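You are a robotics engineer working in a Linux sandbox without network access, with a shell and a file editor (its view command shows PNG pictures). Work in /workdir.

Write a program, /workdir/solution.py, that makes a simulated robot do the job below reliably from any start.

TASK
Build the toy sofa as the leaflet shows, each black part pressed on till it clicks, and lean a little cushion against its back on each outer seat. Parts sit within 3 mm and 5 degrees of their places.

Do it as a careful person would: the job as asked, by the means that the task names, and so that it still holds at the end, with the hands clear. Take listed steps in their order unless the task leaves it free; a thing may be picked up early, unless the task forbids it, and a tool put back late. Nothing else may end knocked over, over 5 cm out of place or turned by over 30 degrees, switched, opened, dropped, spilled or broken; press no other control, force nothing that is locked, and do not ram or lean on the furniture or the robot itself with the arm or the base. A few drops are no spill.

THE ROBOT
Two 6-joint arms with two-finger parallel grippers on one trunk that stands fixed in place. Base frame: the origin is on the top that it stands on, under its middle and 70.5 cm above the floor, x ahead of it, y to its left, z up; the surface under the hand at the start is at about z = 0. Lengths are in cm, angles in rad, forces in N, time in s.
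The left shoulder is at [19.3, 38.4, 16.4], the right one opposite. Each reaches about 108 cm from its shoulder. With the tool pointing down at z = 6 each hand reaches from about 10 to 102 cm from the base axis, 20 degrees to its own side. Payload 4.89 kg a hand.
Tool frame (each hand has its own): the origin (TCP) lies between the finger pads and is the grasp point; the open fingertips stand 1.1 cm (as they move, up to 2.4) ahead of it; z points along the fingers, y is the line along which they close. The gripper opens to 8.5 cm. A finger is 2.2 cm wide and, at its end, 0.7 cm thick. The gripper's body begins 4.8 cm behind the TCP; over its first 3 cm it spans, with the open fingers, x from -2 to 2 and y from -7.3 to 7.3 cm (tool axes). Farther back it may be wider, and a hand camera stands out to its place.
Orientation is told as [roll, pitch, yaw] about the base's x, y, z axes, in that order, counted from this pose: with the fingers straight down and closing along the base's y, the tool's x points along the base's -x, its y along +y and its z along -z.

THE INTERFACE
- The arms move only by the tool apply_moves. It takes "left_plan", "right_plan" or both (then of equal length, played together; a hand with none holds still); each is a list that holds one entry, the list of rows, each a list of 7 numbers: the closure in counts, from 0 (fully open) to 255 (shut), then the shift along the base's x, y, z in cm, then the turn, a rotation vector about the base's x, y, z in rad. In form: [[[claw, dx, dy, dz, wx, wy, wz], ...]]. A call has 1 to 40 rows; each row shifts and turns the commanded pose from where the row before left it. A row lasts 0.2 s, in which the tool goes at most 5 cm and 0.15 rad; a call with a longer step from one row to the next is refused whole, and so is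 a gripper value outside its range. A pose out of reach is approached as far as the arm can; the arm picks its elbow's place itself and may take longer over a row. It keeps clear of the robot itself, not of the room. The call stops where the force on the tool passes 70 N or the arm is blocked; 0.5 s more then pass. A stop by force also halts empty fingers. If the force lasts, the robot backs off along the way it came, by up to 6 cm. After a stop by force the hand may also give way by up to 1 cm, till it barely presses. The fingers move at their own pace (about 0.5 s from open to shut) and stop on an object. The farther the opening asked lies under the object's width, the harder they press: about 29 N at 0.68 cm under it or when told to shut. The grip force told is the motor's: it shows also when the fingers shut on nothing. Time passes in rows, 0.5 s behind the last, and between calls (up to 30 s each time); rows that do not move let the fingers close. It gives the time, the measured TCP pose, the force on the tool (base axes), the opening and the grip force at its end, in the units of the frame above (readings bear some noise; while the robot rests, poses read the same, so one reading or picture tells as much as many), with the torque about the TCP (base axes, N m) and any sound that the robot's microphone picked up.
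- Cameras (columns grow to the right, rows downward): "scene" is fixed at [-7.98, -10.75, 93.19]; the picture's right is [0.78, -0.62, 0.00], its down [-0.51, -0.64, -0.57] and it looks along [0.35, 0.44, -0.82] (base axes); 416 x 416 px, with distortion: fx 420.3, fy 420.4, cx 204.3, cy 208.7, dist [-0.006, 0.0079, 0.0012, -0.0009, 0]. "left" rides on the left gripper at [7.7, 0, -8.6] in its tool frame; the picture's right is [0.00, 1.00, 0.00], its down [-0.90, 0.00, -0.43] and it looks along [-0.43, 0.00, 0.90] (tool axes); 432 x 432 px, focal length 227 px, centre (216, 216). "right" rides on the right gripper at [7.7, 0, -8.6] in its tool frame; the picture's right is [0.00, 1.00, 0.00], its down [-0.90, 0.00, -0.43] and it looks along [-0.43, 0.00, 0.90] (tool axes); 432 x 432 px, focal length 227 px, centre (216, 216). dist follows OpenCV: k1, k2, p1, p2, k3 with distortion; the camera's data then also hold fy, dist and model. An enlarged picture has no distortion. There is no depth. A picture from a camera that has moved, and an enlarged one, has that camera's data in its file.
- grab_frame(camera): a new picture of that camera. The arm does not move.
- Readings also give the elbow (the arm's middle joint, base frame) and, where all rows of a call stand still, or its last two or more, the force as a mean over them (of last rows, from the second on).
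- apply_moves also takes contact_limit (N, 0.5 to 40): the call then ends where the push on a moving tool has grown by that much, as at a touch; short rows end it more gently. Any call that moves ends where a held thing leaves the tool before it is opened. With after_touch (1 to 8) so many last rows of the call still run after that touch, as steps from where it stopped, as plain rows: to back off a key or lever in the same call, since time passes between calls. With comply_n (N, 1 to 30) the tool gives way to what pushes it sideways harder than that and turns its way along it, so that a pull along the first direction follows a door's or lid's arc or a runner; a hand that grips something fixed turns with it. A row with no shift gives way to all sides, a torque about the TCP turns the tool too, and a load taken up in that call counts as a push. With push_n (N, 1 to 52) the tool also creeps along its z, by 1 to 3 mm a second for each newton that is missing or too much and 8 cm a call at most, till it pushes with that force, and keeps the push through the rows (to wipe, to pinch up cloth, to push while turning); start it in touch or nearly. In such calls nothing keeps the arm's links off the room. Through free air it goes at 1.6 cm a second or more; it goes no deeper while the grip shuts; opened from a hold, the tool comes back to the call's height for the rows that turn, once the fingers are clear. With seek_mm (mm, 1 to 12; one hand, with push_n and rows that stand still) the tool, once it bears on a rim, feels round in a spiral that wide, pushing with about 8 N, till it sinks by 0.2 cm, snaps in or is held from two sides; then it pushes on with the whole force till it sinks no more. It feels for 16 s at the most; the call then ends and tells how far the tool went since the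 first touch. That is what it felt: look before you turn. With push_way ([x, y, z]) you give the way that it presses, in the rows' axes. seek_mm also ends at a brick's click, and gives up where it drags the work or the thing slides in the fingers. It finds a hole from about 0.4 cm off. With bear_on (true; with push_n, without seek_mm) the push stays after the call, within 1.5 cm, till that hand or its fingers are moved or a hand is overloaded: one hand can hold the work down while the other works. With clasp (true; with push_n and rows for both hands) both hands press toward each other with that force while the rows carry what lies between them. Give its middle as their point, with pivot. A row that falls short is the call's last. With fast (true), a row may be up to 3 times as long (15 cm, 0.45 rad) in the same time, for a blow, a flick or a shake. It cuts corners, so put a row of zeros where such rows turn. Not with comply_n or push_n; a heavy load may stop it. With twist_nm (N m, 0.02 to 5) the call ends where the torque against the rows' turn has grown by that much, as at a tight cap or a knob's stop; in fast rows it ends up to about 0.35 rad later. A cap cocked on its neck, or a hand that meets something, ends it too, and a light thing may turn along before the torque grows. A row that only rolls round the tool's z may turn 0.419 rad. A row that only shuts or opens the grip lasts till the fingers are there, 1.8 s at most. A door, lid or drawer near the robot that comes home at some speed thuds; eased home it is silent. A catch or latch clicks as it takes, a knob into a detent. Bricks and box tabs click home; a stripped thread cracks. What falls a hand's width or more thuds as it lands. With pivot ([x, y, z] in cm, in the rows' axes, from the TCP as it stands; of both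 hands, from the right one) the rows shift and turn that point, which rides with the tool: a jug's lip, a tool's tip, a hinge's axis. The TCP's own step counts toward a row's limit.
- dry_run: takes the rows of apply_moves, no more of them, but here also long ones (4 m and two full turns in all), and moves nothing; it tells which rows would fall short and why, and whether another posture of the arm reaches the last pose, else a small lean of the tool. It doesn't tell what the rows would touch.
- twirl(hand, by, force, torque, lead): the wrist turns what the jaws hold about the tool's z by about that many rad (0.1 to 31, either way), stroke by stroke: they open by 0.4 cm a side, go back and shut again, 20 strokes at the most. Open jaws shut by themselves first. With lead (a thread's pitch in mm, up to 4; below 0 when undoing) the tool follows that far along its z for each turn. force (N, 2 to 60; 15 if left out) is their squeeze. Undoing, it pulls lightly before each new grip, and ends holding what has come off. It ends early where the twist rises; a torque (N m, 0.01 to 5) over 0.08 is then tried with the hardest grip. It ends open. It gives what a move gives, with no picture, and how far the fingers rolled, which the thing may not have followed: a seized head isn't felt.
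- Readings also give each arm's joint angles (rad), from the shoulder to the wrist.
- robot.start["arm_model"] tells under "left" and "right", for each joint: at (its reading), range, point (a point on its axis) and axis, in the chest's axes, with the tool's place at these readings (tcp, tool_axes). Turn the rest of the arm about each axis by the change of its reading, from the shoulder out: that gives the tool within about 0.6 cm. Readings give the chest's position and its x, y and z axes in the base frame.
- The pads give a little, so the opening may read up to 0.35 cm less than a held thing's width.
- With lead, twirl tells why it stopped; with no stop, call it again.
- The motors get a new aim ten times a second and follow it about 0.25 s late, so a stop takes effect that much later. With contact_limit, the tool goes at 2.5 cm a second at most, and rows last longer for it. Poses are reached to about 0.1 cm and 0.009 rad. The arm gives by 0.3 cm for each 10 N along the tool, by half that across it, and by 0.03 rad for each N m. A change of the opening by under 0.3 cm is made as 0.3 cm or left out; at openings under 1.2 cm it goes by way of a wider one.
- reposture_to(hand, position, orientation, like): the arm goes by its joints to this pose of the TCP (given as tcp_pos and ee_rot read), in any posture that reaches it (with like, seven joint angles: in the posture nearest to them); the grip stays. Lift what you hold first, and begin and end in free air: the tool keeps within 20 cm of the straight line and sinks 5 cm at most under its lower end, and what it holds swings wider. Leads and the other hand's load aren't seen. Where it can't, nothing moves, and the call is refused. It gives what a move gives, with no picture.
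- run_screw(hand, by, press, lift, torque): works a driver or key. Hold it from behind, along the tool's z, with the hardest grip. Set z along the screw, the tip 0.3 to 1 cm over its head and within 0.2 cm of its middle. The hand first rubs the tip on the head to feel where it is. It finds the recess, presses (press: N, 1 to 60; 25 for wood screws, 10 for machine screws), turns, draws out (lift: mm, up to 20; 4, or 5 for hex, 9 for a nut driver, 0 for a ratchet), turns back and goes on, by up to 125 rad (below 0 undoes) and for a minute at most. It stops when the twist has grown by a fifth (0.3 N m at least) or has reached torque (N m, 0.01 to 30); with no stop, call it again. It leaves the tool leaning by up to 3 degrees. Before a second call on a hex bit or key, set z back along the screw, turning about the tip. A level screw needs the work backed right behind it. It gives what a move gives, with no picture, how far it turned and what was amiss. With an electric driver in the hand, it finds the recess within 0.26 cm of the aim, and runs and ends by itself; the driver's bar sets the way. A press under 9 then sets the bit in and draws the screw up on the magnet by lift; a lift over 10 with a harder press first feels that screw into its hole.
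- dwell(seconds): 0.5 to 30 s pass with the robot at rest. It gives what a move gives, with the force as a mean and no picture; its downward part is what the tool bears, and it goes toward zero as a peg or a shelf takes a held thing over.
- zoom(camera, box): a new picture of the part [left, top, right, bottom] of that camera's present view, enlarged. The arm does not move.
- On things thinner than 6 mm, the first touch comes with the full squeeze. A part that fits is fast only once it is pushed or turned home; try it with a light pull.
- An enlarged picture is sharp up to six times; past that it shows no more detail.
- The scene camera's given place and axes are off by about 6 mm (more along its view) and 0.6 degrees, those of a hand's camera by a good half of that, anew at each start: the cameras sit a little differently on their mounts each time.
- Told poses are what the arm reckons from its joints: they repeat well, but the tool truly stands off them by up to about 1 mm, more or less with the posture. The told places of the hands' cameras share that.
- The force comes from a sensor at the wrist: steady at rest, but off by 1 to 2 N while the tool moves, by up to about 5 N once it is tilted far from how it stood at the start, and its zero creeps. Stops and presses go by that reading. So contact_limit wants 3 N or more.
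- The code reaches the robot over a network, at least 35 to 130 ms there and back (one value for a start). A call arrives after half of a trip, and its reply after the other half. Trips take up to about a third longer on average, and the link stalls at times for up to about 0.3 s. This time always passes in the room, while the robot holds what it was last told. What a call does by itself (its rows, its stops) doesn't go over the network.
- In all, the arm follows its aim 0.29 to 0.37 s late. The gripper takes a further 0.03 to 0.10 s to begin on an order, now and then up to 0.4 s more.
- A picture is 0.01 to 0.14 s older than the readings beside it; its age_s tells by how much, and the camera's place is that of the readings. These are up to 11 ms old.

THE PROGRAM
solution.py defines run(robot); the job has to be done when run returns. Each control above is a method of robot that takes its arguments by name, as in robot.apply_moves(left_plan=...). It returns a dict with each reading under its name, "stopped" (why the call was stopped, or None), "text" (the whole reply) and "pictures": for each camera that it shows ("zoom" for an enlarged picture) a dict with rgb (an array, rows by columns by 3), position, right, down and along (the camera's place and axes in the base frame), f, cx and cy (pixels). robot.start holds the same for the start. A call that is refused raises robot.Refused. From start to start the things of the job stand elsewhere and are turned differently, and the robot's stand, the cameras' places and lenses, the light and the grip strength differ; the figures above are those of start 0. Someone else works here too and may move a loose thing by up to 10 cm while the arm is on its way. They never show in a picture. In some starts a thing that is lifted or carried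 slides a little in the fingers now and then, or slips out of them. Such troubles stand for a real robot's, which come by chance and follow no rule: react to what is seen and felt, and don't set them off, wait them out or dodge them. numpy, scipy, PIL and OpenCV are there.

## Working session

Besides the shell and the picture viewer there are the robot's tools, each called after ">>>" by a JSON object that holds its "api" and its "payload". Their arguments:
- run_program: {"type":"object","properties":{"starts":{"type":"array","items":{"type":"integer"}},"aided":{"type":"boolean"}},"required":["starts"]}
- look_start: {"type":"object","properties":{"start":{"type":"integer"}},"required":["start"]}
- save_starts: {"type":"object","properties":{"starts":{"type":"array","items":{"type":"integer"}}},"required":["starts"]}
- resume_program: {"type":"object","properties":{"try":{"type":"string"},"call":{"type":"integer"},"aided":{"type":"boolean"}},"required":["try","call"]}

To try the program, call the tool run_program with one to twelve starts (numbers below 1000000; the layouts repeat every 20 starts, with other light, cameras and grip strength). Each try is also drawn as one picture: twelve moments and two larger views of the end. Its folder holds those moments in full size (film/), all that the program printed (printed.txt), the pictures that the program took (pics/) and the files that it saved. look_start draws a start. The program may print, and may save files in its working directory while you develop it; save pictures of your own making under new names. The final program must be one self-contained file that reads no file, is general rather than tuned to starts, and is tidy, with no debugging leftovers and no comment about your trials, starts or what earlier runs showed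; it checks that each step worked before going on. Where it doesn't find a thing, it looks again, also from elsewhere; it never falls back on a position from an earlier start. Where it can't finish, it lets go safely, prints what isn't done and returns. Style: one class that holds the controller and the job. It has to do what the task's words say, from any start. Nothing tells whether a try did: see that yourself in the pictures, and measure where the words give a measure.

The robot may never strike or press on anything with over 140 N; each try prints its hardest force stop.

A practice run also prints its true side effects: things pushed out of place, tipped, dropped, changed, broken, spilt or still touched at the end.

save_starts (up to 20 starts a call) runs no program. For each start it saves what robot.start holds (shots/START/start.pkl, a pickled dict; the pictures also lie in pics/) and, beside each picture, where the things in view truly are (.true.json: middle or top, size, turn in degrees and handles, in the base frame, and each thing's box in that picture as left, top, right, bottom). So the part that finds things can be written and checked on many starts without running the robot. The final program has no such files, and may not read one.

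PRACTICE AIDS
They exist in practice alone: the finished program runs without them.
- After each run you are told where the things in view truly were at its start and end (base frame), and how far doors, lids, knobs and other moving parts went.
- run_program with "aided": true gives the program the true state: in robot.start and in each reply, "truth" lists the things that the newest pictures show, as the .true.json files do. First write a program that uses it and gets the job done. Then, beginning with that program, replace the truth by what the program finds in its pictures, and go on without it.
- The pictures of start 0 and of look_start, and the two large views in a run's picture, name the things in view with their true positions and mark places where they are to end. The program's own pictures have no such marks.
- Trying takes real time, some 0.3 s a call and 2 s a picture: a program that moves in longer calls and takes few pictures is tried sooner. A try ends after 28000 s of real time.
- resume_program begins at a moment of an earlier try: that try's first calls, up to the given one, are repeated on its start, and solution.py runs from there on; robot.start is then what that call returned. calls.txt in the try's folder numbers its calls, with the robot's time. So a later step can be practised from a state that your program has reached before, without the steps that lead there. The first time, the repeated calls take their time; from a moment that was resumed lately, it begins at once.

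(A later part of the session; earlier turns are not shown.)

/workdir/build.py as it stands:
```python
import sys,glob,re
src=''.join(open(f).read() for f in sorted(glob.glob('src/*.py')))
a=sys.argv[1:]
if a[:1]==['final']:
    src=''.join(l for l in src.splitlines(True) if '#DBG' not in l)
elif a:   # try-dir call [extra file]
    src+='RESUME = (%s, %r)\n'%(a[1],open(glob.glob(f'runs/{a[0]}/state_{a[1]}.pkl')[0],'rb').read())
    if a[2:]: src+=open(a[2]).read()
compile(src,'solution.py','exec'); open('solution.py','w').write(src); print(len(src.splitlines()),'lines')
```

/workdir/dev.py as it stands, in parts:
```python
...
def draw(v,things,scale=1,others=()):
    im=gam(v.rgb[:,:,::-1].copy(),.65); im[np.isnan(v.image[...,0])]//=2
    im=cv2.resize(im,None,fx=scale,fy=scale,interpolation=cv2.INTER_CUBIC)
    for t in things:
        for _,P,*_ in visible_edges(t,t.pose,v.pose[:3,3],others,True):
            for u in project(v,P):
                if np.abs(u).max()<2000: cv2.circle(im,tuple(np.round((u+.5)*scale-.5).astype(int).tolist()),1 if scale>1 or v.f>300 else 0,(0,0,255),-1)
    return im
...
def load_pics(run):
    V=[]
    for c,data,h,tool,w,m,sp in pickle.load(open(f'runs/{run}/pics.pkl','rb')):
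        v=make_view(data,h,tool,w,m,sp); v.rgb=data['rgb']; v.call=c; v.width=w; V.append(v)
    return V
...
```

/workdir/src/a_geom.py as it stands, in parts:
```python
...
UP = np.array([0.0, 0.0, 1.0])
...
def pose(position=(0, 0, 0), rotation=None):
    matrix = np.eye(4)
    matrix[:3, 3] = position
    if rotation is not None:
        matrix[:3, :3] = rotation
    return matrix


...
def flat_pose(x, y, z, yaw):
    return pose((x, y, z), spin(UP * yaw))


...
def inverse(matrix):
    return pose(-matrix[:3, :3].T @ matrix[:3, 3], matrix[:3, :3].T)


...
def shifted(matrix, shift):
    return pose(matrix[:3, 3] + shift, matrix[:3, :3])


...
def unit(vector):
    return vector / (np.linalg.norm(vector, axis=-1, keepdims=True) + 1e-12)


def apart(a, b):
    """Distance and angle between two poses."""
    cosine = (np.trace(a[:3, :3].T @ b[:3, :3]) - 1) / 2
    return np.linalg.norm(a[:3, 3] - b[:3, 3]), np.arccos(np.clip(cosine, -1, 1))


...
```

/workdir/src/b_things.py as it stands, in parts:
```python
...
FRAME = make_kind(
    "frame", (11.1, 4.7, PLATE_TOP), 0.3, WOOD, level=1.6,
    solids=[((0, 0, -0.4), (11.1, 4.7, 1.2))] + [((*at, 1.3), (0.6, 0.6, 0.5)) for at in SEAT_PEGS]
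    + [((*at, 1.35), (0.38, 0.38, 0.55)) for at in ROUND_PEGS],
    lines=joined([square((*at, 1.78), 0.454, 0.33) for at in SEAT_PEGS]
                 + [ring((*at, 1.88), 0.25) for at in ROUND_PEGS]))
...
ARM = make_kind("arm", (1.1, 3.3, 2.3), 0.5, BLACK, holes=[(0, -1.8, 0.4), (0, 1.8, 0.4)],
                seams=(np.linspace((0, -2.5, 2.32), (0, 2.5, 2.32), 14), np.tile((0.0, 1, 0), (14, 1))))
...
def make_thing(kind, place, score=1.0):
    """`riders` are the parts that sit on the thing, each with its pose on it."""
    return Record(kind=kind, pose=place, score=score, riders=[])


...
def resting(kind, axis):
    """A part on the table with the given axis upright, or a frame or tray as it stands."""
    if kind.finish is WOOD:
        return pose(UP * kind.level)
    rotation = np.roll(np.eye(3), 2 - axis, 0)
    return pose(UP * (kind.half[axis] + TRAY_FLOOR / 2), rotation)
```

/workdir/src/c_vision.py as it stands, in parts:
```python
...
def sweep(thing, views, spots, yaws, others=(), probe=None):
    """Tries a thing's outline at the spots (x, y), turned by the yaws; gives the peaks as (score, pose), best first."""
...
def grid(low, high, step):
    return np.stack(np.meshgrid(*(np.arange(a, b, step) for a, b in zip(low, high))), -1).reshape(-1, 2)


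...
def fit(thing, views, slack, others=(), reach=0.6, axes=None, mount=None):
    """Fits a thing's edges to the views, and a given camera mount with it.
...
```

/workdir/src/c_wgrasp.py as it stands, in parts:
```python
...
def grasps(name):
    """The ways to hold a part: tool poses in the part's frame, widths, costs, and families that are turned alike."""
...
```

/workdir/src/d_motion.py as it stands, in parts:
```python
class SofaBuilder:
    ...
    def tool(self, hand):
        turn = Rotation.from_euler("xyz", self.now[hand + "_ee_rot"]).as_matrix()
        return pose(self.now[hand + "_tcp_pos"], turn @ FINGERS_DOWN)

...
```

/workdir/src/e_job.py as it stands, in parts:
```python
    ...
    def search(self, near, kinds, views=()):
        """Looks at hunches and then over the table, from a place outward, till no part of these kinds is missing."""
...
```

```bash
cd /workdir && python3 build.py
```

```text
1840 lines
```

>>> {"api": "run_program", "payload": {"starts": [77,72,107]}}

```text
start 77: the program ran to its end; ended at 708 s after 442 calls; force stops 0; side effects: none; picture: runs/034_start77/film.png
truly, at the start (base frame, cm): toy sofa frame middle [24.8, 39.9, 1.8], turned -73.0 degrees; toy cushion middle [42.5, 21.5, 2.8], turned -90.0 degrees; toy cushion middle [42.5, 14.1, 2.8], turned -90.0 degrees; toy sofa seat middle [18.4, 16.4, 1.5], turned -86.0 degrees; toy sofa seat middle [27.1, 19.2, 1.5], turned -89.0 degrees; toy sofa seat middle [35.8, 16.4, 1.5], turned -92.0 degrees; toy sofa arm middle [11.9, 79.4, 2.3], turned -165.0 degrees; toy sofa arm middle [21.3, 76.8, 1.6], turned -124.0 degrees; toy sofa back middle [28.3, 70.7, 4.2], turned -87.0 degrees; toy head roll middle [23.0, 69.2, 1.7], turned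 -13.0 degrees; pink and blue spiky ball middle [48.6, 81.9, 5.9], turned 13.0 degrees; teal fish ball middle [42.8, 73.4, 5.2], turned -90.0 degrees; yellow stacking ring middle [45.0, 2.5, 6.1], turned -90.0 degrees; shape sorter lid middle [41.3, -16.5, 8.9], turned to -0.0 degrees (shut 0.0, open 115.0); orange stacking ring middle [45.0, 2.5, 4.3], turned -90.0 degrees; red stacking ring middle [45.0, 2.5, 2.5], turned -90.0 degrees
truly, at the end (base frame, cm): toy sofa frame middle [25.3, 40.0, 1.8], turned -72.0 degrees; toy cushion middle [28.4, 35.0, 6.7], turned -72.0 degrees; toy cushion middle [24.9, 45.8, 6.7], turned -72.0 degrees; toy sofa seat middle [24.7, 39.8, 3.4], turned -162.0 degrees; toy sofa seat middle [26.5, 34.3, 3.4], turned 107.0 degrees; toy sofa seat middle [22.9, 45.3, 3.4], turned 18.0 degrees; toy sofa arm middle [21.1, 49.1, 4.7], turned 108.0 degrees; toy sofa arm middle [27.3, 30.2, 4.7], turned -72.0 degrees; toy sofa back middle [28.6, 41.1, 6.1], turned 108.0 degrees; toy head roll middle [28.6, 41.1, 10.2], turned -72.0 degrees
truly, parts that move: shape sorter lid turns from 0 (shut) to 115 (open) degrees: -0 at the start, -0 to -0 on the way, -0 at the end; left birch drawer slides from 0 (shut) to 304 (open) mm: 0 at the start, 0 to 0 on the way, 0 at the end
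Trying the left seat anew: the right camera's pictures of the frame do not agree.
Trying the left seat anew: the right camera's pictures of the frame do not agree.
Trying the left seat anew: the right camera's pictures of the frame do not agree.
Trying the left seat anew: the seat does not go onto its pegs.
The sofa is built.

start 72: the program ran to its end; ended at 603 s after 368 calls; force stops 0; side effects: none; picture: runs/034_start72/film.png
truly, at the start (base frame, cm): toy sofa frame middle [35.7, 26.4, 1.8], turned -9.0 degrees; toy cushion middle [47.0, 7.2, 2.8], turned -90.0 degrees; toy cushion middle [47.0, -0.2, 2.8], turned -90.0 degrees; toy sofa seat middle [22.9, 2.1, 1.5], turned -86.0 degrees; toy sofa seat middle [31.6, 4.9, 1.5], turned -89.0 degrees; toy sofa seat middle [40.3, 2.1, 1.5], turned -92.0 degrees; toy sofa arm middle [23.2, 68.8, 1.1], turned -93.0 degrees; toy sofa arm middle [18.9, 33.4, 1.1], turned -94.0 degrees; toy sofa back middle [33.0, 51.9, 4.2], turned -87.0 degrees; toy head roll middle [25.2, 55.0, 1.7], turned 95.0 degrees; toy sofa leaflet middle [65.3, 16.2, 13.3], turned -92.0 degrees; pink and blue spiky ball middle [53.6, 66.9, 5.9], turned 13.0 degrees; yellow stacking ring middle [50.0, -12.5, 6.1], turned -90.0 degrees; tray of sofa seats middle [34.5, 3.5, 0.8], turned -90.0 degrees; teal fish ball middle [47.8, 58.4, 5.2], turned -90.0 degrees; orange stacking ring middle [50.0, -12.5, 4.3], turned -90.0 degrees
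truly, at the end (base frame, cm): toy sofa frame middle [35.8, 26.3, 1.8], turned -9.0 degrees; toy cushion middle [41.7, 26.8, 6.7], turned -9.0 degrees; toy cushion middle [30.3, 28.6, 6.7], turned -9.0 degrees; toy sofa seat middle [35.7, 25.7, 3.4], turned -99.0 degrees; toy sofa seat middle [41.4, 24.8, 3.4], turned -99.0 degrees; toy sofa seat middle [30.0, 26.7, 3.4], turned -10.0 degrees; toy sofa arm middle [45.4, 23.6, 4.7], turned 171.0 degrees; toy sofa arm middle [25.8, 26.8, 4.7], turned -9.0 degrees; toy sofa back middle [36.4, 29.8, 6.1], turned 171.0 degrees; toy head roll middle [36.4, 29.8, 10.2], turned -9.0 degrees
truly, parts that move: shape sorter lid turns from 0 (shut) to 115 (open) degrees: -0 at the start, -0 to -0 on the way, -0 at the end; left birch drawer slides from 0 (shut) to 304 (open) mm: 0 at the start, 0 to 0 on the way, 0 at the end; top grey drawer slides from 0 (shut) to 296 (open) mm: 0 at the start, 0 to 0 on the way, 0 at the end
Trying the left arm anew: something lies where the arm was to be set down.
The sofa is built.

start 107: the program ran to its end; ended at 609 s after 348 calls; force stops 0; side effects: none; picture: runs/034_start107/film.png
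truly, at the start (base frame, cm): toy sofa frame middle [32.1, 42.7, 1.8], turned 2.0 degrees; toy cushion middle [41.3, 24.8, 2.8], turned -85.0 degrees; toy cushion middle [42.0, 17.4, 2.8], turned -85.0 degrees; toy sofa seat middle [17.8, 17.5, 1.5], turned -81.0 degrees; toy sofa seat middle [26.2, 21.1, 1.5], turned -84.0 degrees; toy sofa seat middle [35.1, 19.1, 1.5], turned -87.0 degrees; toy sofa arm middle [19.6, 80.6, 2.8], turned -79.0 degrees; toy sofa back middle [28.7, 72.6, 4.2], turned -87.0 degrees; toy head roll middle [22.2, 71.7, 1.7], turned 45.0 degrees; pink and blue spiky ball middle [48.6, 81.9, 5.9], turned 13.0 degrees; yellow stacking ring middle [45.0, 2.5, 6.1], turned -90.0 degrees; teal fish ball middle [42.8, 73.4, 5.2], turned -90.0 degrees; orange stacking ring middle [45.0, 2.5, 4.3], turned -90.0 degrees; shape sorter lid middle [41.3, -16.5, 8.9], turned to -0.0 degrees (shut 0.0, open 115.0); red stacking ring middle [45.0, 2.5, 2.5], turned -90.0 degrees; ring stacker middle [45.0, 2.5, 7.2], turned -90.0 degrees
truly, at the end (base frame, cm): toy sofa frame middle [32.2, 42.7, 1.8], turned 2.0 degrees; toy cushion middle [37.9, 44.4, 6.7], turned 2.0 degrees; toy cushion middle [26.5, 44.0, 6.7], turned 2.0 degrees; toy sofa seat middle [32.2, 42.1, 3.4], turned -88.0 degrees; toy sofa seat middle [38.0, 42.3, 3.4], turned 2.0 degrees; toy sofa seat middle [26.4, 42.0, 3.4], turned 2.0 degrees; toy sofa arm middle [22.3, 41.3, 4.7], turned 2.0 degrees; toy sofa arm middle [42.2, 41.9, 4.7], turned 2.0 degrees; toy sofa back middle [32.1, 46.2, 6.1], turned 2.0 degrees; toy head roll middle [32.1, 46.2, 10.2], turned 2.0 degrees
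truly, parts that move: shape sorter lid turns from 0 (shut) to 115 (open) degrees: -0 at the start, -0 to -0 on the way, -0 at the end; left birch drawer slides from 0 (shut) to 304 (open) mm: 0 at the start, 0 to 0 on the way, 0 at the end
The sofa is built.
```

```bash
cd /workdir && head -70 runs/034_start77/log.txt | cut -c1-230; echo ...; grep -n -B12 -A6 MISHAP runs/034_start72/log.txt | cut -c1-260; grep -c '!!' runs/034_*/log.txt
```

```text
[11 14s] frame search [(0.99, array([24.6, 40.4])), (0.72, array([24., 44.]))]
[16 33s] place frame [0.88, 0.64] [0.42, 0.59, 0.36, 0.45]
[16 33s] calib shares [0.3063063063063063]
[16 33s] MISHAP the right camera's pictures of the frame do not agree 
[17 33s] dry left [30. 35. 38.] left hand would fall short: row 14, 15, 16, 17, 18, 19, 20 (row 14: the arm would meet the other arm; short by 2.7 cm and 0.0 rad; no clear posture re
[18 33s] dry left [30. 35. 38.] left hand would fall short: row 20, 21, 22, 23, 24, 25, 26 (row 20: the arm would meet the other arm; short by 2.7 cm and 0.0 rad; no clear posture re
[19 33s] dry left [30. 35. 38.] left hand would fall short: row 17, 18, 19, 20, 21, 22, 23 (row 17: the arm would meet the other arm; short by 2.7 cm and 0.0 rad; no clear posture re
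[20 33s] dry left [30. 35. 38.] left hand would fall short: row 25, 26, 27, 28, 29, 30, 31 (row 25: the arm would meet the other arm; short by 2.7 cm and 0.0 rad; no clear posture re
[20 33s] no route left [30. 35. 38.]
[29 45s] frame search [(1.0, array([24.6, 40.4])), (0.8, array([24. , 43.4]))]
[32 61s] place frame [0.88, 0.65] [0.43, 0.6, 0.3, 0.44]
[32 61s] calib shares [0.26126126126126126]
[32 61s] MISHAP the right camera's pictures of the frame do not agree 
[33 61s] dry left [30. 35. 38.] left hand would fall short: row 14, 15, 16, 17, 18, 19 (row 14: the arm would meet the other arm; short by 2.6 cm and 0.0 rad; no clear posture reache
[34 61s] dry left [30. 35. 38.] left hand would fall short: row 20, 21, 22, 23, 24, 25 (row 20: the arm would meet the other arm; short by 2.6 cm and 0.0 rad; no clear posture reache
[35 61s] dry left [30. 35. 38.] left hand would fall short: row 17, 18, 19, 20, 21, 22 (row 17: the arm would meet the other arm; short by 2.6 cm and 0.0 rad; no clear posture reache
[36 61s] dry left [30. 35. 38.] left hand would fall short: row 25, 26, 27, 28, 29, 30 (row 25: the arm would meet the other arm; short by 2.6 cm and 0.0 rad; no clear posture reache
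[36 61s] no route left [30. 35. 38.]
[45 73s] frame search [(1.0, array([24.6, 40.4])), (0.8, array([24. , 43.4]))]
[48 89s] place frame [0.89, 0.64] [0.4, 0.59, 0.29, 0.41]
[48 89s] calib shares [0.27927927927927926]
[48 89s] MISHAP the right camera's pictures of the frame do not agree 
[49 89s] dry left [30. 35. 38.] left hand would fall short: row 14, 15, 16, 17, 18, 19, 20 (row 14: the arm would meet the other arm; short by 2.6 cm and 0.0 rad; no clear posture re
[50 89s] dry left [30. 35. 38.] left hand would fall short: row 20, 21, 22, 23, 24, 25, 26 (row 20: the arm would meet the other arm; short by 2.6 cm and 0.0 rad; no clear posture re
[51 89s] dry left [30. 35. 38.] left hand would fall short: row 17, 18, 19, 20, 21, 22, 23 (row 17: the arm would meet the other arm; short by 2.6 cm and 0.0 rad; no clear posture re
[52 89s] dry left [30. 35. 38.] left hand would fall short: row 25, 26, 27, 28, 29, 30, 31 (row 25: the arm would meet the other arm; short by 2.6 cm and 0.0 rad; no clear posture re
[52 89s] no route left [30. 35. 38.]
[61 102s] frame search [(1.0, array([24.6, 40.4])), (0.79, array([24. , 43.4]))]
[64 119s] place frame [0.88, 0.64] [0.45, 0.6, 0.28, 0.39]
[64 119s] calib right 0.608 [24.58 39.5   1.6 ] -73.843 [-0.03 -0.05  0.45] [-0.18  0.23  0.01]
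[67 123s] calib right 0.829 [24.92 39.91  1.6 ] -73.705 [-0.2   0.29  1.25] [ 0.13 -0.19 -0.18]
[70 127s] calib right 0.893 [24.94 39.95  1.6 ] -73.491 [-0.25  0.25  1.29] [ 0.21 -0.18 -0.36]
[73 136s] calib right 0.885 [24.94 39.97  1.6 ] -73.385 [-0.3   0.21  1.28] [ 0.17 -0.1  -0.46]
[73 136s] calib shares [0.9054054054054054, 0.9494949494949495, 0.8513513513513513, 0.8712871287128713]
[79 150s] place frame [0.99] [0.74, 0.57]
[79 150s] calib left 0.752 [24.95 40.03  1.6 ] -73.068 [-0.01  0.    0.38] [ 0.01  0.1  -0.  ]
[82 155s] calib left 0.804 [24.86 40.04  1.6 ] -73.072 [ 0.04 -0.15  0.33] [-0.14  0.08  0.06]
[85 159s] calib left 0.822 [24.83 39.97  1.6 ] -72.844 [ 0.17 -0.2   0.37] [-0.08 -0.24 -0.17]
[86 159s] dry left [21.02 46.22 11.42] left hand would fall short: row 15, 16, 17 (row 15: the arm would meet the robot's body; short by 2.0 cm and 0.105 rad; no clear posture reaches the l
[87 159s] dry left [21.02 46.22 11.42] left hand would fall short: row 25, 26, 27 (row 25: the arm would meet the robot's body; short by 2.0 cm and 0.105 rad; no clear posture reaches the l
[88 159s] dry left [21.02 46.22 11.42] left hand would fall short: row 17, 18, 19 (row 17: the arm would meet the robot's body; short by 2.0 cm and 0.105 rad; no clear posture reaches the l
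[89 159s] dry left [21.02 46.22 11.42] left hand would fall short: row 25, 26, 27 (row 25: the arm would meet the robot's body; short by 2.0 cm and 0.105 rad; no clear posture reaches the l
[89 159s] no route left [21.02 46.22 11.42]
[90 159s] dry left [21.31 45.84 11.42] left hand would fall short: row 20, 21, 22, 23 (row 20: the arm would meet the robot's body; short by 1.3 cm and 0.07 rad; no clear posture reaches th
[91 159s] dry left [21.31 45.84 11.42] left hand would fall short: row 23, 24, 25, 26 (row 23: the arm would meet the robot's body; short by 1.3 cm and 0.07 rad; no clear posture reaches th
[92 159s] dry left [21.31 45.84 11.42] left hand would fall short: row 25, 26, 27, 28 (row 25: the arm would meet the robot's body; short by 1.3 cm and 0.07 rad; no clear posture reaches th
[93 159s] dry left [21.31 45.84 11.42] left hand would fall short: row 27, 28, 29, 30 (row 27: the arm would meet the robot's body; short by 1.3 cm and 0.07 rad; no clear posture reaches th
[93 159s] no route left [21.31 45.84 11.42]
[96 164s] calib left 0.848 [24.83 39.98  1.6 ] -73.11 [ 0.21 -0.18  0.4 ] [-0.08 -0.3   0.07]
[96 164s] calib shares [0.7339449541284404, 0.9174311926605505, 0.908256880733945, 0.9274193548387096]
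[102 177s] stock [31.   17.98] se2(27.2,19.1,1.5)0.97 se2(35.8,16.4,1.5)0.95 se2(18.5,16.3,1.5)0.94 cu2(42.5,21.5,2.8)0.92 cu2(42.6,14.1,2.8)0.88
[108 191s] stock [22.   68.98] ba2(28.3,70.7,3.8)0.92 ar0(21.3,76.7,1.6)0.98 se2(27.2,19.1,1.5)0.97 se2(35.8,16.4,1.5)0.95 se2(18.5,16.3,1.5)0.94 he2(23.0,69.2,1.7)0.93 cu2(42.5,21.5,2.8)0.92 cu2(42.6,14.1,2.8)0.88 ar2(11.9,79.2,2
[108 191s] tray [(0.64, array([29.92, 17.58]), 0.0), (0.47, array([25.72, 17.58]), 0.0)]
[108 191s] tray [(0.67, array([23.39, 70.52]), 93.60000000000001), (0.37, array([19.19, 65.72]), 3.6)]
[108 191s] ===== left seat
[111 221s] stock [27.15 19.12] ba2(28.3,70.7,3.8)0.92 se2(27.1,19.2,1.5)1.00 ar0(21.3,76.7,1.6)0.98 se2(35.8,16.4,1.5)0.95 se2(18.5,16.3,1.5)0.94 he2(23.0,69.2,1.7)0.93 cu2(42.5,21.5,2.8)0.92 cu2(42.6,14.1,2.8)0.88 ar2(11.9,79.2,2
[117 234s] propped 0.967 0.975 0.948 0.951 [27.16 19.22  1.53] 0.175 False
[117 234s] inspected seat [27.16 19.22  1.52] top [-0.  0.  1.] x [-1.   -0.02 -0.  ] proof 2.297 score 0.974
[121 244s] plan right cost 2.345 width 5.6 grasp [0.   0.5  1.26] [ 0. -0. -1.] tilts 0.0 0.0 to [25.94 34.26  3.4 ]
[122 244s] hover 76.2 0.913 [ 0.08 -0.07 -0.02] 0.098
[125 250s] gripped 5.6 24.7 [0.7, 0.6, 0.5] [0.02 0.04 0.03]
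[129 256s] check frame 218.0 0.81 [ 0.12 -0.03  0.01] 0.303
[130 256s] in hand 23.8 0.93 0.97 [-0.04  0.02 -0.03] 0.067 5.6
[133 259s] in hand 24.8 0.92 0.95 [-0.05  0.01 -0.06] 0.073 5.6
[134 259s] check frame 117.0 0.99 [-0.04 -0.04 -0.  ] 0.039
[136 262s] lowered [-0.05  0.06  0.94] [-0.2, -0.1, -0.1] stopped in row 8 (right hand): the force on the tool changed by as much as was asked; the commanded pose now lies on the row's line, as far along as the tool got
[137 280s] seek [-0.29 -0.42  0.98] ['the right tool went since the first touch: [-0.25, -0.5, 0.04]']
[137 280s] MISHAP the seat does not go onto its pegs 
[141 286s] in hand 25.8 0.99 1.0 [-0.04 -0.08 -0.12] 0.089 5.6
[143 290s] lowered [-0.02  0.03  0.09] [0.8, 0.4, 0.4] stopped in row 11 (right hand): the force on the tool changed by as much as was asked; the commanded pose now lies on the row's line, as far along as the tool got
...
58-[131 245s] stock [23.08 68.51] ba2(32.9,51.8,3.8)0.91 he2(25.1,54.9,1.7)0.98 ar0(23.2,68.7,1.1)0.94 cu2(47.1,7.2,2.8)0.93 cu2(47.1,-0.2,2.8)0.90 ar0(19.2,32.8,1.6)0.86
59-[134 252s] inspected arm [23.23 68.75  1.09] top [-0.05 -1.   -0.  ] x [-0.  0. -1.] proof 0.821 score 0.945
60-[135 252s] dry left [37.12  3.71  2.84] left hand would fall short: row 3 (row 3: the arm would meet the robot's body; short by 1.2 cm and 0.0 rad; another posture of the arm reaches the las
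61-[136 252s] dry left [37.12  3.71  2.84] left hand would fall short: row 4 (row 4: the arm would meet the robot's body; short by 0.9 cm and 0.0 rad; another posture of the arm reaches the las
62-[137 252s] dry left [37.12  3.71  2.84] left hand would fall short: row 6 (row 6: the arm would meet the robot's body; short by 0.9 cm and 0.0 rad; another posture of the arm reaches the las
63-[138 252s] dry left [37.12  3.71  2.84] left hand would fall short: row 8 (row 8: the arm would meet the robot's body; short by 0.9 cm and 0.0 rad; another posture of the arm reaches the las
64-[138 252s] no route left [23.12 66.74  8.61]
65-[140 259s] plan left cost 7.539 width 6.6 grasp [-1.24  0.    0.33] [ 0.97  0.   -0.26] tilts 0.262 0.262 to [26.62  3.38  1.6 ]
66-[141 259s] hover 69.8 0.991 [-0.01  0.04 -0.04] 0.354
67-[144 264s] gripped 6.6 22.2 [1.6, 0.6, 0.7] [-0.01  0.09 -0.01]
68-[148 274s] in hand 30.2 0.85 0.57 [-0.09  0.03 -0.13] 0.157 6.6
69-[150 278s] lowered [ 0.01 -0.01  0.72] [-1.3, 0.1, 1.3] stopped in row 8 (left hand): the force on the tool changed by as much as was asked; the commanded pose now lies on the row's line, as far along as the tool got
70:[150 278s] MISHAP something lies where the arm was to be set down 
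71-[154 289s] in hand 38.2 0.87 0.87 [-0.12 -0.03 -0.14] 0.118 6.6
72-[156 292s] lowered [0.   0.09 0.84] [1.1, -0.2, -0.3] stopped in row 7 (left hand): the force on the tool changed by as much as was asked; the commanded pose now lies on the row's line, as far along as the tool got
73-[159 297s] ===== left arm
74-[159 297s] search for ['arm'] [23.   66.33  2.  ] 15 []
75-[162 305s] stock [23.   66.33] ba2(32.9,51.8,3.8)0.91 ar0(23.2,68.7,1.1)0.96 he2(25.2,54.9,1.7)0.95 cu2(47.1,7.2,2.8)0.93 cu2(47.1,-0.2,2.8)0.90 ar0(19.2,32.8,1.6)0.86
76-[165 309s] stock [23.19 68.67] ba2(32.9,51.8,3.8)0.91 ar0(23.2,68.7,1.1)1.00 he2(25.2,54.9,1.7)0.95 cu2(47.1,7.2,2.8)0.93 cu2(47.1,-0.2,2.8)0.90 ar0(19.2,32.8,1.6)0.86
runs/034_start107/log.txt:0
runs/034_start72/log.txt:0
runs/034_start77/log.txt:0
```

```bash
cd /workdir && cat dev.py pk.py; sed -n 76,100p runs/034_start72/log.txt | cut -c1-220; grep -h 'calib [rl]' runs/03[02]_*/log.txt | awk '{print}' | wc -l;  grep -h 'place frame' runs/0{28,30,32}_*/log.txt | cut -d']' -f2- | head -90 | awk '{printf "%s |", $0} NR%3==0{print ""}'
```

```text
import pickle,time,sys,glob
for f in sorted(glob.glob('src/*.py')):
    if 'e_job' in f: continue
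    exec(compile(open(f).read()+(open('src/e_job.py').read() if 'd_motion' in f else ''),f,'exec'))
np.set_printoptions(precision=2,suppress=True,linewidth=170)
from mont import mont
from util import gam
KIND={'seat':SEAT,'arm':ARM,'back':BACK,'roll':ROLL,'cushion':CUSHION,'frame':FRAME,'seats':LONG_TRAY,'arms':WIDE_TRAY}
def true_thing(t):
    k=KIND.get(t['name'].split()[-1])
    if k is None or 'centre' not in t: return None
    c=np.array(t['centre'],float); y=np.radians(t['yaw'])
    if k is FRAME: P=flat_pose(c[0],c[1],1.6,y)
    elif k is LONG_TRAY: P=flat_pose(c[0],c[1],1.4,y+np.pi/2)
    elif k is WIDE_TRAY: P=flat_pose(c[0],c[1],1.2,y)
    elif k is BACK: P=flat_pose(c[0],c[1],c[2]-.4,y)
    elif k is ARM and t['tilt']>45: P=flat_pose(*c,y)@pose((0,0,0),spin([0,np.pi/2,0]))
    else: P=flat_pose(*c,y)
    return make_thing(k,P)
def load(n,mounts=None):
    d=pickle.load(open(f'data/{n}.pkl','rb')); V=[]
    for s in d['shots']:
        v=make_view(s['data'],s['hand'],s['tool'],s['width'],np.zeros(6) if mounts is None else mounts[s['hand']],s['spheres']); v.tag=s['tag']; v.rgb=s['data']['rgb']; V.append(v)
    return V,[x for x in map(true_thing,d['truth']) if x is not None]
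def draw(v,things,scale=1,others=()):
    im=gam(v.rgb[:,:,::-1].copy(),.65); im[np.isnan(v.image[...,0])]//=2
    im=cv2.resize(im,None,fx=scale,fy=scale,interpolation=cv2.INTER_CUBIC)
    for t in things:
        for _,P,*_ in visible_edges(t,t.pose,v.pose[:3,3],others,True):
            for u in project(v,P):
                if np.abs(u).max()<2000: cv2.circle(im,tuple(np.round((u+.5)*scale-.5).astype(int).tolist()),1 if scale>1 or v.f>300 else 0,(0,0,255),-1)
    return im
def yaw_err(a,b):
    R=a[:3,:3].T@b[:3,:3]; return min(apart(pose((0,0,0),R@Q),np.eye(4))[1] for Q in QUARTER_TURNS)
class Stub:
    Refused=ValueError
    def __init__(s): s.start={}
def offline(n):
    b=SofaBuilder(Stub()); d=pickle.load(open(f'data/{n}.pkl','rb')); T=[x for x in map(true_thing,d['truth']) if x is not None]
    for h,y in (('left',35),('right',-35)):
        q=joints_for(h,facing_down((31,y,45))); b.now[h+'_joint angles']=np.insert(q,2,0); b.now[h+'_tcp_pos']=[31,y,45]; b.now[h+'_ee_rot']=[0,0,0]; b.now[h+'_grip_width']=8.5
    b.frame=[t for t in T if t.kind is FRAME][0]; b.trays=[t for t in T if t.kind.rim]; b.loose=[t for t in T if t.kind.finish is not WOOD]
    b.left_end=max(42,max(carry(t.pose,CORNERS*t.kind.half)[:,1].max() for t in b.trays)); b.mark_zone(); return b
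def load_pics(run):
    V=[]
    for c,data,h,tool,w,m,sp in pickle.load(open(f'runs/{run}/pics.pkl','rb')):
        v=make_view(data,h,tool,w,m,sp); v.rgb=data['rgb']; v.call=c; v.width=w; V.append(v)
    return V
def show(run,lo,hi,name='v/a.png',cols=4,size=400):
    V=[v for v in load_pics(run) if lo<=v.call<=hi]; ims=[]
    for v in V:
        im=cv2.resize(gam(v.rgb[:,:,::-1].copy(),.65),(size,size),interpolation=cv2.INTER_AREA); cv2.putText(im,'%d %s'%(v.call,v.hand),(4,16),0,.55,(0,0,255),1); ims.append(im)
    while len(ims)%cols: ims.append(ims[0]*0)
    cv2.imwrite(name,np.vstack([np.hstack(ims[k:k+cols]) for k in range(0,len(ims),cols)])); return V
def from_state(run,call):
    b=offline(0); restore(b,pickle.load(open(f'runs/{run}/state_{call}.pkl','rb'))); return b
STEPS_=[(s.name,s.kind,s.seats+s.askew) for s in STEPS]
exec(open('dev.py').read())
ims=[]
for a in sys.argv[1:]:
    run,calls=a.split(':'); V={v.call:v for v in load_pics(run)}
    for c in calls.split(','):
        v=V[int(c)]; im=cv2.resize(gam(v.rgb[:,:,::-1].copy(),.6),(400,400),interpolation=cv2.INTER_AREA); cv2.putText(im,'%s %s %s'%(run[4:],c,v.hand),(4,16),0,.55,(0,0,255),1); ims.append(im)
while len(ims)%4: ims.append(ims[0]*0)
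cv2.imwrite('v/a.png',np.vstack([np.hstack(ims[k:k+4]) for k in range(0,len(ims),4)]))
[165 309s] stock [23.19 68.67] ba2(32.9,51.8,3.8)0.91 ar0(23.2,68.7,1.1)1.00 he2(25.2,54.9,1.7)0.95 cu2(47.1,7.2,2.8)0.93 cu2(47.1,-0.2,2.8)0.90 ar0(19.2,32.8,1.6)0.86
[171 318s] propped 0.969 0.964 0.973 0.97 [23.17 68.78  1.  ] 5.635 False
[171 318s] inspected arm [23.18 68.74  1.1 ] top [-0.06 -1.   -0.  ] x [ 0. -0.  1.] proof 0.913 score 0.973
[172 318s] dry left [37.12  3.71  2.84] left hand would fall short: row 3 (row 3: the arm would meet the robot's body; short by 1.6 cm and 0.017 rad; another posture of the arm reaches the l
[173 318s] dry left [37.12  3.71  2.84] left hand would fall short: row 4 (row 4: the arm would meet the robot's body; short by 1.0 cm and 0.0 rad; another posture of the arm reaches the las
[174 318s] dry left [37.12  3.71  2.84] left hand would fall short: row 6 (row 6: the arm would meet the robot's body; short by 1.0 cm and 0.0 rad; another posture of the arm reaches the las
[175 318s] dry left [37.12  3.71  2.84] left hand would fall short: row 8 (row 8: the arm would meet the robot's body; short by 1.0 cm and 0.0 rad; another posture of the arm reaches the las
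[175 318s] no route left [23.06 66.73  8.62]
[177 324s] plan left cost 7.54 width 6.6 grasp [1.24 0.   0.33] [-0.97  0.   -0.26] tilts 0.262 0.262 to [26.62  3.38  1.6 ]
[178 324s] hover 68.2 0.956 [ 0.02 -0.02 -0.05] 0.332
[181 329s] gripped 6.6 21.9 [1.4, 0.2, 0.4] [ 0.02 -0.05  0.03]
[185 340s] in hand 40.4 0.9 1.0 [0.14 0.01 0.3 ] 0.203 6.6
[187 344s] lowered [ 0.04 -0.    0.11] [-0.7, -0.3, 1.5] stopped in row 10 (left hand): the force on the tool changed by as much as was asked; the commanded pose now lies on the row's line, as far along as the tool got
[189 347s] ===== left arm
[192 349s] stock [26.62  3.38] ba2(32.9,51.8,3.8)0.91 ar0(26.6,3.2,1.6)0.99 he2(25.2,54.9,1.7)0.95 cu2(47.1,7.2,2.8)0.93 cu2(47.1,-0.2,2.8)0.90 ar0(19.2,32.8,1.6)0.86
[195 357s] inspected arm [26.61  3.23  1.59] top [0.5  0.86 0.  ] x [-0. -0.  1.] proof 1.0 score 0.99
[199 368s] plan right cost 4.463 width 6.6 grasp [1.04 0.   1.81] [-0.5   0.   -0.87] tilts 1.047 0.524 to [45.38 23.63  4.7 ]
[200 368s] hover 68.2 0.979 [-0.02 -0.13 -0.  ] 0.246
[203 374s] gripped 6.6 22.1 [0.7, 0.7, -2.3] [ 0.05 -0.04  0.02]
[207 380s] check frame 360.0 0.95 [-0.01 -0.01 -0.  ] 0.036
[208 380s] in hand 54.0 0.93 0.87 [-0.04 -0.07  0.06] 0.177 6.6
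[211 383s] in hand 54.0 0.91 0.91 [ 0.14 -0.01  0.04] 0.287 6.6
[212 383s] check frame 159.0 0.92 [-0.02  0.01 -0.01] 0.13
[215 388s] lowered [-0.01  0.02  1.27] [-1.4, 0.0, 1.3] stopped in row 7 (right hand): the force on the tool changed by as much as was asked; the commanded pose now lies on the row's line, as far along as the tool got
[216 395s]   > stopped in row 4 (right hand): it sank and bears again, or is held from two sides; the commanded pose is now t snap 
192
 place frame [0.99, 0.59] [0.64, 0.86, 0.58, 0.54] | place frame [0.99] [0.86, 0.62] | place frame [0.99, 0.67] [0.65, 0.9, 0.59, 0.68] |
 place frame [1.0] [0.86, 0.72] | place frame [0.94, 0.61] [0.87, 0.83, 0.75, 0.77] | place frame [0.98] [0.86, 0.73] |
 place frame [1.0, 0.95] [0.65, 0.95, 0.65, 0.96] | place frame [1.0, 0.99] [0.85, 0.7, 0.85, 0.7] | place frame [1.0, 0.68] [0.8, 0.84, 0.77, 0.81] |
 place frame [0.28, 0.25] [0.35, 0.32, 0.37, 0.38] | place frame [1.0, 0.67] [0.6, 0.89, 0.56, 0.73] | place frame [1.0, 0.67] [0.65, 0.95, 0.48, 0.57] |
 place frame [1.0, 0.65] [0.73, 0.89, 0.76, 0.72] | place frame [1.0] [0.87, 0.7] | place frame [0.97, 0.68] [0.61, 0.91, 0.54, 0.61] |
 place frame [0.98, 0.68] [0.85, 0.69, 0.71, 0.66] | place frame [0.92, 0.67] [0.93, 0.68, 0.48, 0.53] | place frame [0.99] [0.9, 0.72] |
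 place frame [0.98, 0.83] [0.65, 0.82, 0.65, 0.83] | place frame [0.99, 0.75] [0.88, 0.64, 0.88, 0.64] | place frame [1.0, 0.64] [0.71, 0.86, 0.58, 0.63] |
 place frame [1.0, 0.6] [0.86, 0.75, 0.8, 0.67] | place frame [1.0, 0.69] [0.71, 0.92, 0.66, 0.58] | place frame [1.0] [0.83, 0.59] |
 place frame [0.94, 0.63] [0.92, 0.65, 0.39, 0.47] | place frame [0.98] [0.9, 0.77] | place frame [1.0, 0.68] [0.52, 0.83, 0.44, 0.53] |
 place frame [1.0, 0.71] [0.88, 0.58, 0.52, 0.41] | place frame [0.59, 0.44] [0.85, 0.32, 0.5, 0.18] | place frame [0.54, 0.39] [0.78, 0.26, 0.51, 0.2] |
 place frame [0.54, 0.4] [0.78, 0.25, 0.49, 0.19] | place frame [0.59, 0.43] [0.87, 0.3, 0.52, 0.2] | place frame [0.56, 0.38] [0.78, 0.26, 0.51, 0.19] |
 place frame [0.74, 0.48] [0.75, 0.14, 0.43, 0.09] | place frame [0.97, 0.74] [0.64, 0.77, 0.39, 0.44] | place frame [0.9, 0.72] [0.84, 0.64, 0.52, 0.33] |
 place frame [0.96, 0.7] [0.56, 0.87, 0.38, 0.4] | place frame [0.94, 0.82] [0.89, 0.56, 0.88, 0.56] | place frame [0.99, 0.71] [0.93, 0.64, 0.47, 0.45] |
 place frame [0.99] [0.86, 0.62] | place frame [0.95, 0.74] [0.93, 0.62, 0.41, 0.38] | place frame [0.97] [0.81, 0.45] |
 place frame [1.0, 0.74] [0.61, 0.82, 0.61, 0.83] | place frame [1.0, 0.69] [0.82, 0.55, 0.5, 0.4] | place frame [0.97, 0.62] [0.81, 0.59, 0.41, 0.36] |
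 place frame [0.97, 0.35] [0.88, 0.64, 0.3, 0.37] | place frame [1.0, 0.7] [0.87, 0.61, 0.59, 0.5] | place frame [0.99, 0.75] [0.83, 0.55, 0.83, 0.55] |
 place frame [1.0, 0.62] [0.88, 0.61, 0.34, 0.45] | place frame [1.0] [0.88, 0.63] | place frame [1.0, 0.61] [0.56, 0.89, 0.41, 0.36] |
 place frame [0.99] [0.82, 0.52] | place frame [0.93, 0.58] [0.89, 0.61, 0.33, 0.38] | place frame [0.92] [0.81, 0.58] |
 place frame [0.99, 0.98] [0.57, 0.89, 0.57, 0.89] | place frame [1.0, 1.0] [0.83, 0.54, 0.83, 0.54] | place frame [1.0, 0.86] [0.52, 0.89, 0.53, 0.88] |
 place frame [0.99, 0.68] [0.53, 0.87, 0.39, 0.52] | place frame [1.0, 0.71] [0.88, 0.59, 0.53, 0.4] | place frame [1.0, 0.65] [0.56, 0.84, 0.5, 0.4] |
 place frame [0.99] [0.82, 0.52] | place frame [0.99, 0.98] [0.58, 0.9, 0.58, 0.9] | place frame [1.0, 0.98] [0.85, 0.54, 0.85, 0.54] |
 place frame [1.0, 0.69] [0.54, 0.87, 0.43, 0.56] | place frame [1.0, 0.72] [0.86, 0.53, 0.49, 0.35] | place frame [1.0, 0.67] [0.55, 0.88, 0.5, 0.38] |
 place frame [0.96] [0.85, 0.54] | place frame [0.95, 0.69] [0.55, 0.92, 0.34, 0.34] | place frame [1.0, 0.69] [0.86, 0.59, 0.5, 0.5] |
 place frame [0.99, 0.99] [0.56, 0.87, 0.56, 0.87] | place frame [0.97, 0.96] [0.85, 0.52, 0.85, 0.52] | place frame [0.96, 0.57] [0.63, 0.91, 0.46, 0.43] |
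 place frame [1.0] [0.85, 0.61] | place frame [0.99, 0.82] [0.58, 0.85, 0.57, 0.85] | place frame [0.94, 0.58] [0.87, 0.55, 0.64, 0.55] |
 place frame [0.94, 0.72] [0.62, 0.83, 0.41, 0.46] | place frame [0.98, 0.71] [0.84, 0.66, 0.62, 0.58] | place frame [0.93, 0.74] [0.83, 0.58, 0.37, 0.37] |
 place frame [1.0] [0.83, 0.64] | place frame [0.9, 0.77] [0.91, 0.53, 0.44, 0.43] | place frame [1.0] [0.83, 0.61] |
```

```bash
cd /workdir && python3 pk.py 034_start72:141,148,154
```

```text
(no output)
```

View /workdir/v/a.png

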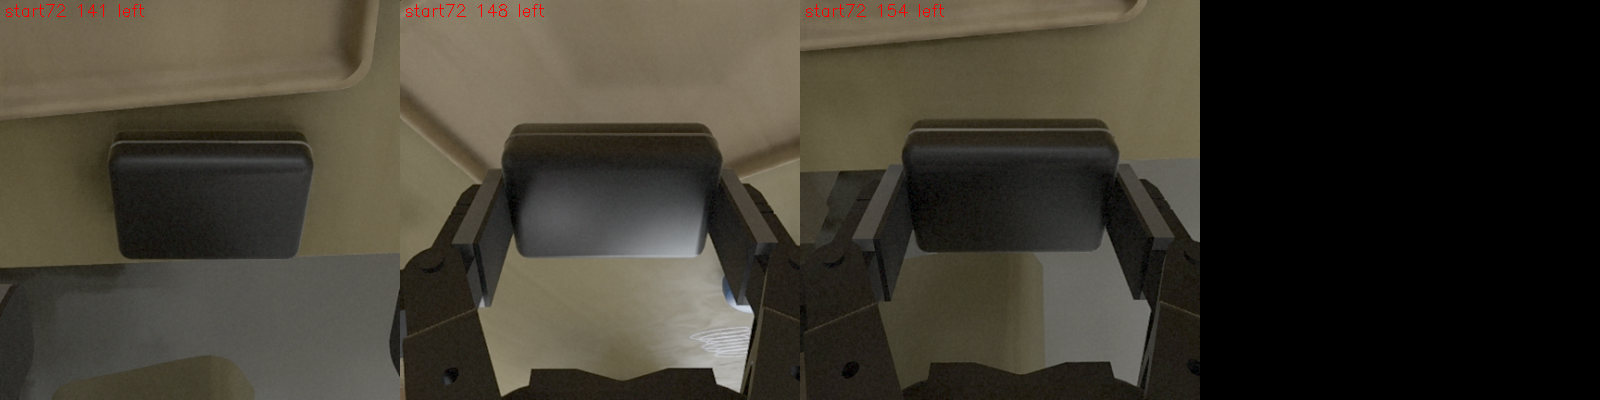

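```bash
cd /workdir && cat > t30.py <<'E'
exec(open('dev.py').read())
import os
# the first calibration view of each run: fit with several slacks in height
runs=sys.argv[1:] or [os.path.basename(os.path.dirname(p)) for p in sorted(glob.glob('runs/03[024]_*/log.txt'))]
import re
for run in runs:
    L=open(f'runs/{run}/log.txt').read().splitlines()
    k=[i for i,l in enumerate(L) if 'place frame' in l][0]
    call=int(L[k][1:].split()[0])
    fs=[l for l in L[:k] if 'frame search' in l][-1]
    c=np.array([float(x) for x in re.search(r'array\(\[([^\]]+)\]',fs).group(1).split(',')])
    v=[v for v in load_pics(run) if v.call==call][0]
    fr=make_thing(FRAME,resting(FRAME,2))
    found=sweep(fr,[v],grid(c-3,c+3,.5),np.arange(0,np.pi,np.pi/48),probe=.45)
    out=[]
    for z,twice in ((0.4,0),(1.5,0),(0.4,1),(1.5,1)):
        sh=[]
        for t in (0,np.pi):
            tr=make_thing(FRAME,found[0][1]@flat_pose(0,0,0,t))
            r=fit(tr,[v],(1,1,z,.01,.01,.1),reach=.8)
            if twice: tr.pose=r.pose; r=fit(tr,[v],(1,1,z,.01,.01,.1),reach=.8)
            sh.append('%.2f(%.1f)'%(r.share,r.pose[2,3]-1.6))
        out.append(' '.join(sh))
    mz=[l for l in L if 'calib right' in l][-1].split('[')[3]
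    print(run,' | '.join(out),' mount',mz)
E
python3 t30.py
```

```text
030_start44 0.52(0.4) 0.83(0.4) | 0.52(0.4) 0.83(0.4) | 0.52(0.4) 0.83(0.4) | 0.52(0.4) 0.83(0.4)  mount -0.08 -0.8   0.44] 
030_start51 0.64(-0.1) 0.77(-0.1) | 0.64(-0.1) 0.78(-0.1) | 0.64(-0.1) 0.79(-0.1) | 0.64(-0.1) 0.79(-0.1)  mount  0.02 -0.19 -0.14] 
030_start52 0.56(0.2) 0.89(0.2) | 0.56(0.2) 0.88(0.2) | 0.56(0.2) 0.88(0.2) | 0.56(0.2) 0.88(0.2)  mount  0.27 -0.3   0.12] 
030_start53 0.92(0.6) 0.63(0.6) | 0.91(0.7) 0.63(0.7) | 0.92(0.7) 0.64(0.7) | 0.92(0.7) 0.64(0.7)  mount -0.27  0.05  0.65] 
030_start54 0.93(-0.0) 0.62(-0.0) | 0.93(-0.0) 0.62(-0.0) | 0.92(-0.0) 0.63(-0.0) | 0.92(-0.0) 0.63(-0.0)  mount -0.19 -0.29  0.06] 
030_start55 0.61(0.4) 0.83(0.4) | 0.61(0.5) 0.83(0.5) | 0.61(0.5) 0.83(0.5) | 0.61(0.5) 0.83(0.5)  mount -0.49 -0.16  0.47] 
030_start56 0.81(-0.1) 0.59(-0.2) | 0.80(-0.2) 0.59(-0.2) | 0.80(-0.2) 0.59(-0.2) | 0.80(-0.2) 0.59(-0.2)  mount  0.18 -0.29 -0.19] 
030_start58 0.87(0.0) 0.61(0.1) | 0.87(0.0) 0.61(0.1) | 0.88(0.0) 0.61(0.1) | 0.88(0.0) 0.61(0.1)  mount -0.07 -0.3  -0.04] 
030_start59 0.88(0.2) 0.61(0.2) | 0.88(0.2) 0.61(0.2) | 0.88(0.2) 0.61(0.2) | 0.88(0.2) 0.61(0.2)  mount -0.09  0.39  0.1 ] 
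030_start60 0.56(0.5) 0.89(0.5) | 0.56(0.5) 0.89(0.5) | 0.56(0.5) 0.90(0.5) | 0.56(0.5) 0.90(0.5)  mount -0.09 -0.11  0.45] 
030_start62 0.89(-0.0) 0.61(0.0) | 0.89(-0.0) 0.61(0.0) | 0.89(-0.0) 0.60(0.0) | 0.89(-0.0) 0.60(0.0)  mount  0.06  0.13 -0.17] 
030_start63 0.57(-0.3) 0.89(-0.3) | 0.57(-0.3) 0.88(-0.3) | 0.57(-0.3) 0.88(-0.3) | 0.57(-0.3) 0.88(-0.3)  mount  0.32 -0.15 -0.3 ] 
032_start44 0.53(0.4) 0.88(0.4) | 0.54(0.4) 0.88(0.5) | 0.53(0.4) 0.88(0.5) | 0.54(0.4) 0.88(0.5)  mount -0.07 -0.78  0.44] 
032_start61 0.56(0.3) 0.84(0.4) | 0.55(0.4) 0.85(0.4) | 0.55(0.4) 0.85(0.4) | 0.56(0.4) 0.85(0.4)  mount -0.02  0.19  0.34] 
032_start63 0.58(-0.2) 0.90(-0.2) | 0.58(-0.2) 0.90(-0.2) | 0.59(-0.2) 0.90(-0.2) | 0.58(-0.2) 0.90(-0.2)  mount  0.33 -0.19 -0.3 ] 
032_start64 0.54(0.2) 0.87(0.2) | 0.53(0.3) 0.86(0.3) | 0.53(0.3) 0.87(0.3) | 0.54(0.3) 0.87(0.3)  mount 0.11 0.1  0.18] 
032_start65 0.55(0.1) 0.88(0.1) | 0.55(0.1) 0.88(0.1) | 0.55(0.1) 0.88(0.1) | 0.55(0.1) 0.88(0.1)  mount -0.05 -0.01  0.12] 
032_start66 0.55(0.7) 0.92(0.7) | 0.55(0.8) 0.91(0.9) | 0.55(0.8) 0.91(0.8) | 0.55(0.8) 0.91(0.9)  mount 0.06 0.33 0.71] 
032_start68 0.56(0.2) 0.87(0.2) | 0.56(0.2) 0.87(0.2) | 0.56(0.2) 0.88(0.2) | 0.56(0.2) 0.88(0.2)  mount 0.01 0.19 0.23] 
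032_start69 0.91(-0.2) 0.63(-0.2) | 0.90(-0.2) 0.64(-0.2) | 0.91(-0.2) 0.63(-0.2) | 0.90(-0.2) 0.64(-0.2)  mount -0.28 -0.16 -0.14] 
032_start70 0.57(0.2) 0.84(0.2) | 0.57(0.2) 0.86(0.2) | 0.58(0.2) 0.85(0.2) | 0.57(0.2) 0.85(0.2)  mount 0.39 0.06 0.07] 
032_start71 0.62(0.3) 0.83(0.3) | 0.62(0.4) 0.84(0.4) | 0.62(0.4) 0.83(0.4) | 0.63(0.4) 0.83(0.4)  mount -0.09  0.05  0.3 ] 
032_start74 0.83(-0.3) 0.58(-0.3) | 0.82(-0.3) 0.56(-0.3) | 0.83(-0.3) 0.57(-0.3) | 0.83(-0.3) 0.56(-0.3)  mount  0.24 -0.33 -0.54] 
032_start87 0.91(-0.2) 0.53(-0.2) | 0.90(-0.3) 0.56(-0.2) | 0.90(-0.3) 0.56(-0.2) | 0.90(-0.3) 0.57(-0.2)  mount -0.4  -0.11  0.03] 
034_start107 0.87(-0.1) 0.63(-0.1) | 0.86(-0.1) 0.62(-0.1) | 0.88(-0.1) 0.62(-0.1) | 0.88(-0.1) 0.63(-0.1)  mount -0.08  0.13 -0.04] 
034_start72 0.63(-0.6) 0.92(-0.6) | 0.63(-0.7) 0.90(-0.7) | 0.64(-0.7) 0.91(-0.7) | 0.64(-0.7) 0.90(-0.7)  mount  0.41 -0.13 -0.66] 
034_start77 0.42(-0.1) 0.61(0.2) | 0.54(1.3) 0.64(1.3) | 0.44(-0.3) 0.80(1.0) | 0.59(1.3) 0.90(1.3)  mount -0.3   0.21  1.28] 
```

```bash
cd /workdir && grep -n -A22 'def measure_hold' src/e_job.py | cut -c1-240; cat > t31.py <<'E'
exec(open('dev.py').read())
V={v.call:v for v in load_pics('034_start72')}
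ims=[]
for call,P0,g in ((148,None,1),(154,None,1),(185,None,-1)):
    v=V[call]; known=grasps('arm')
    k=np.argmin(np.abs(known.tools[:,:3,3]-[-1.24*g,0,.33]).sum(1)+np.abs(known.tools[:,:3,2]-[.97*g,0,-.26]).sum(1)+np.array([0 if (v.tool@inverse(t))[2,0]*g<0 else 9 for t in known.tools]))
    P=v.tool@inverse(known.tools[k]); 
    down=unit(v.tool[2,1]*v.tool[:3,1]-UP); axes=np.stack([np.cross(v.tool[:3,1],down),v.tool[:3,1],down],1)
    for d in (0,.4,.8,1.2):
        t=make_thing(ARM,shifted(P,d*down))
        r=fit(t,[v],(.12,.08,.2,.01,.012,.01),(),.35,axes)
        print(call,d,round(r.count,1),round(r.share,2),(r.pose-P)[:3,3]@axes,np.degrees(apart(r.pose,P)[1]).round(1))
    ims.append(cv2.resize(draw(v,[make_thing(ARM,P)],2),(520,520),interpolation=cv2.INTER_AREA))
cv2.imwrite('v/a.png',np.hstack(ims))
E
python3 t31.py
```

```text
414:    def measure_hold(self):
415-        """Measures in a picture how the part sits between the fingers, since it may have slid."""
416-        held = self.held
417-        tool, others = self.tool(held.hand), self.others(held.part)
418-        view = self.picture(held.hand, carry(held.part.pose, CORNERS * (held.part.kind.half + 1)))
419-        self.check_hold()
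420-        held.part.pose = tool @ held.gripped
421-        down = unit(tool[2, 1] * tool[:3, 1] - UP)
422-        axes = np.stack([np.cross(tool[:3, 1], down), tool[:3, 1], down], 1)
423-        firm, slid = (fit(held.part, [view], (aside, 0.08, sag, 0.01, pitch, 0.01), others, reach, axes)
424-                      for aside, sag, pitch, reach in ((0.12, 0.2, 0.012, 0.35), (0.2, 0.7, 0.025, 1.0)))
425-        if slid.share > max(firm.share + 0.15, 0.7):
426-            held.in_tool = held.gripped = inverse(tool) @ slid.pose
427-        elif firm.share > 0.5:
428-            held.in_tool = inverse(tool) @ firm.pose
429-        held.part.pose = tool @ held.in_tool
430-        log("in hand", firm.count, round(firm.share, 2), round(slid.share, 2), (held.in_tool - held.first)[:3, 3], np.degrees(apart(held.in_tool, held.first)[1]), self.width(held.hand))  #DBG
431-
432-    def height_over(self, target):
433-        return (self.held.part.pose - target)[2, 3]
434-
435-    def lift(self):
436-        self.move(self.held.hand, shifted(self.tool(self.held.hand), LIFT * UP), step=1.0)
148 0 46.0 0.52 [0.01 0.   0.02] 0.2
148 0.4 47.0 0.85 [ 0.01 -0.    0.58] 0.2
148 0.8 49.0 0.92 [-0.12  0.01  0.76] 0.2
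148 1.2 52.0 0.1 [-0.01  0.02  1.18] 0.0
154 0 46.0 0.5 [-0.   -0.04 -0.01] 0.0
154 0.4 49.0 0.88 [-0.05  0.    0.65] 0.3
154 0.8 49.0 0.86 [-0.09  0.    0.68] 0.1
154 1.2 52.0 0.02 [0.   0.   1.19] 0.0
185 0 43.6 0.9 [0.05 0.02 0.3 ] 0.1
185 0.4 43.8 1.0 [-0.06  0.01  0.43] 0.0
185 0.8 43.8 1.0 [-0.13  0.01  0.51] 0.0
185 1.2 13.4 0.15 [-0.02  0.01  1.21] 0.0
```

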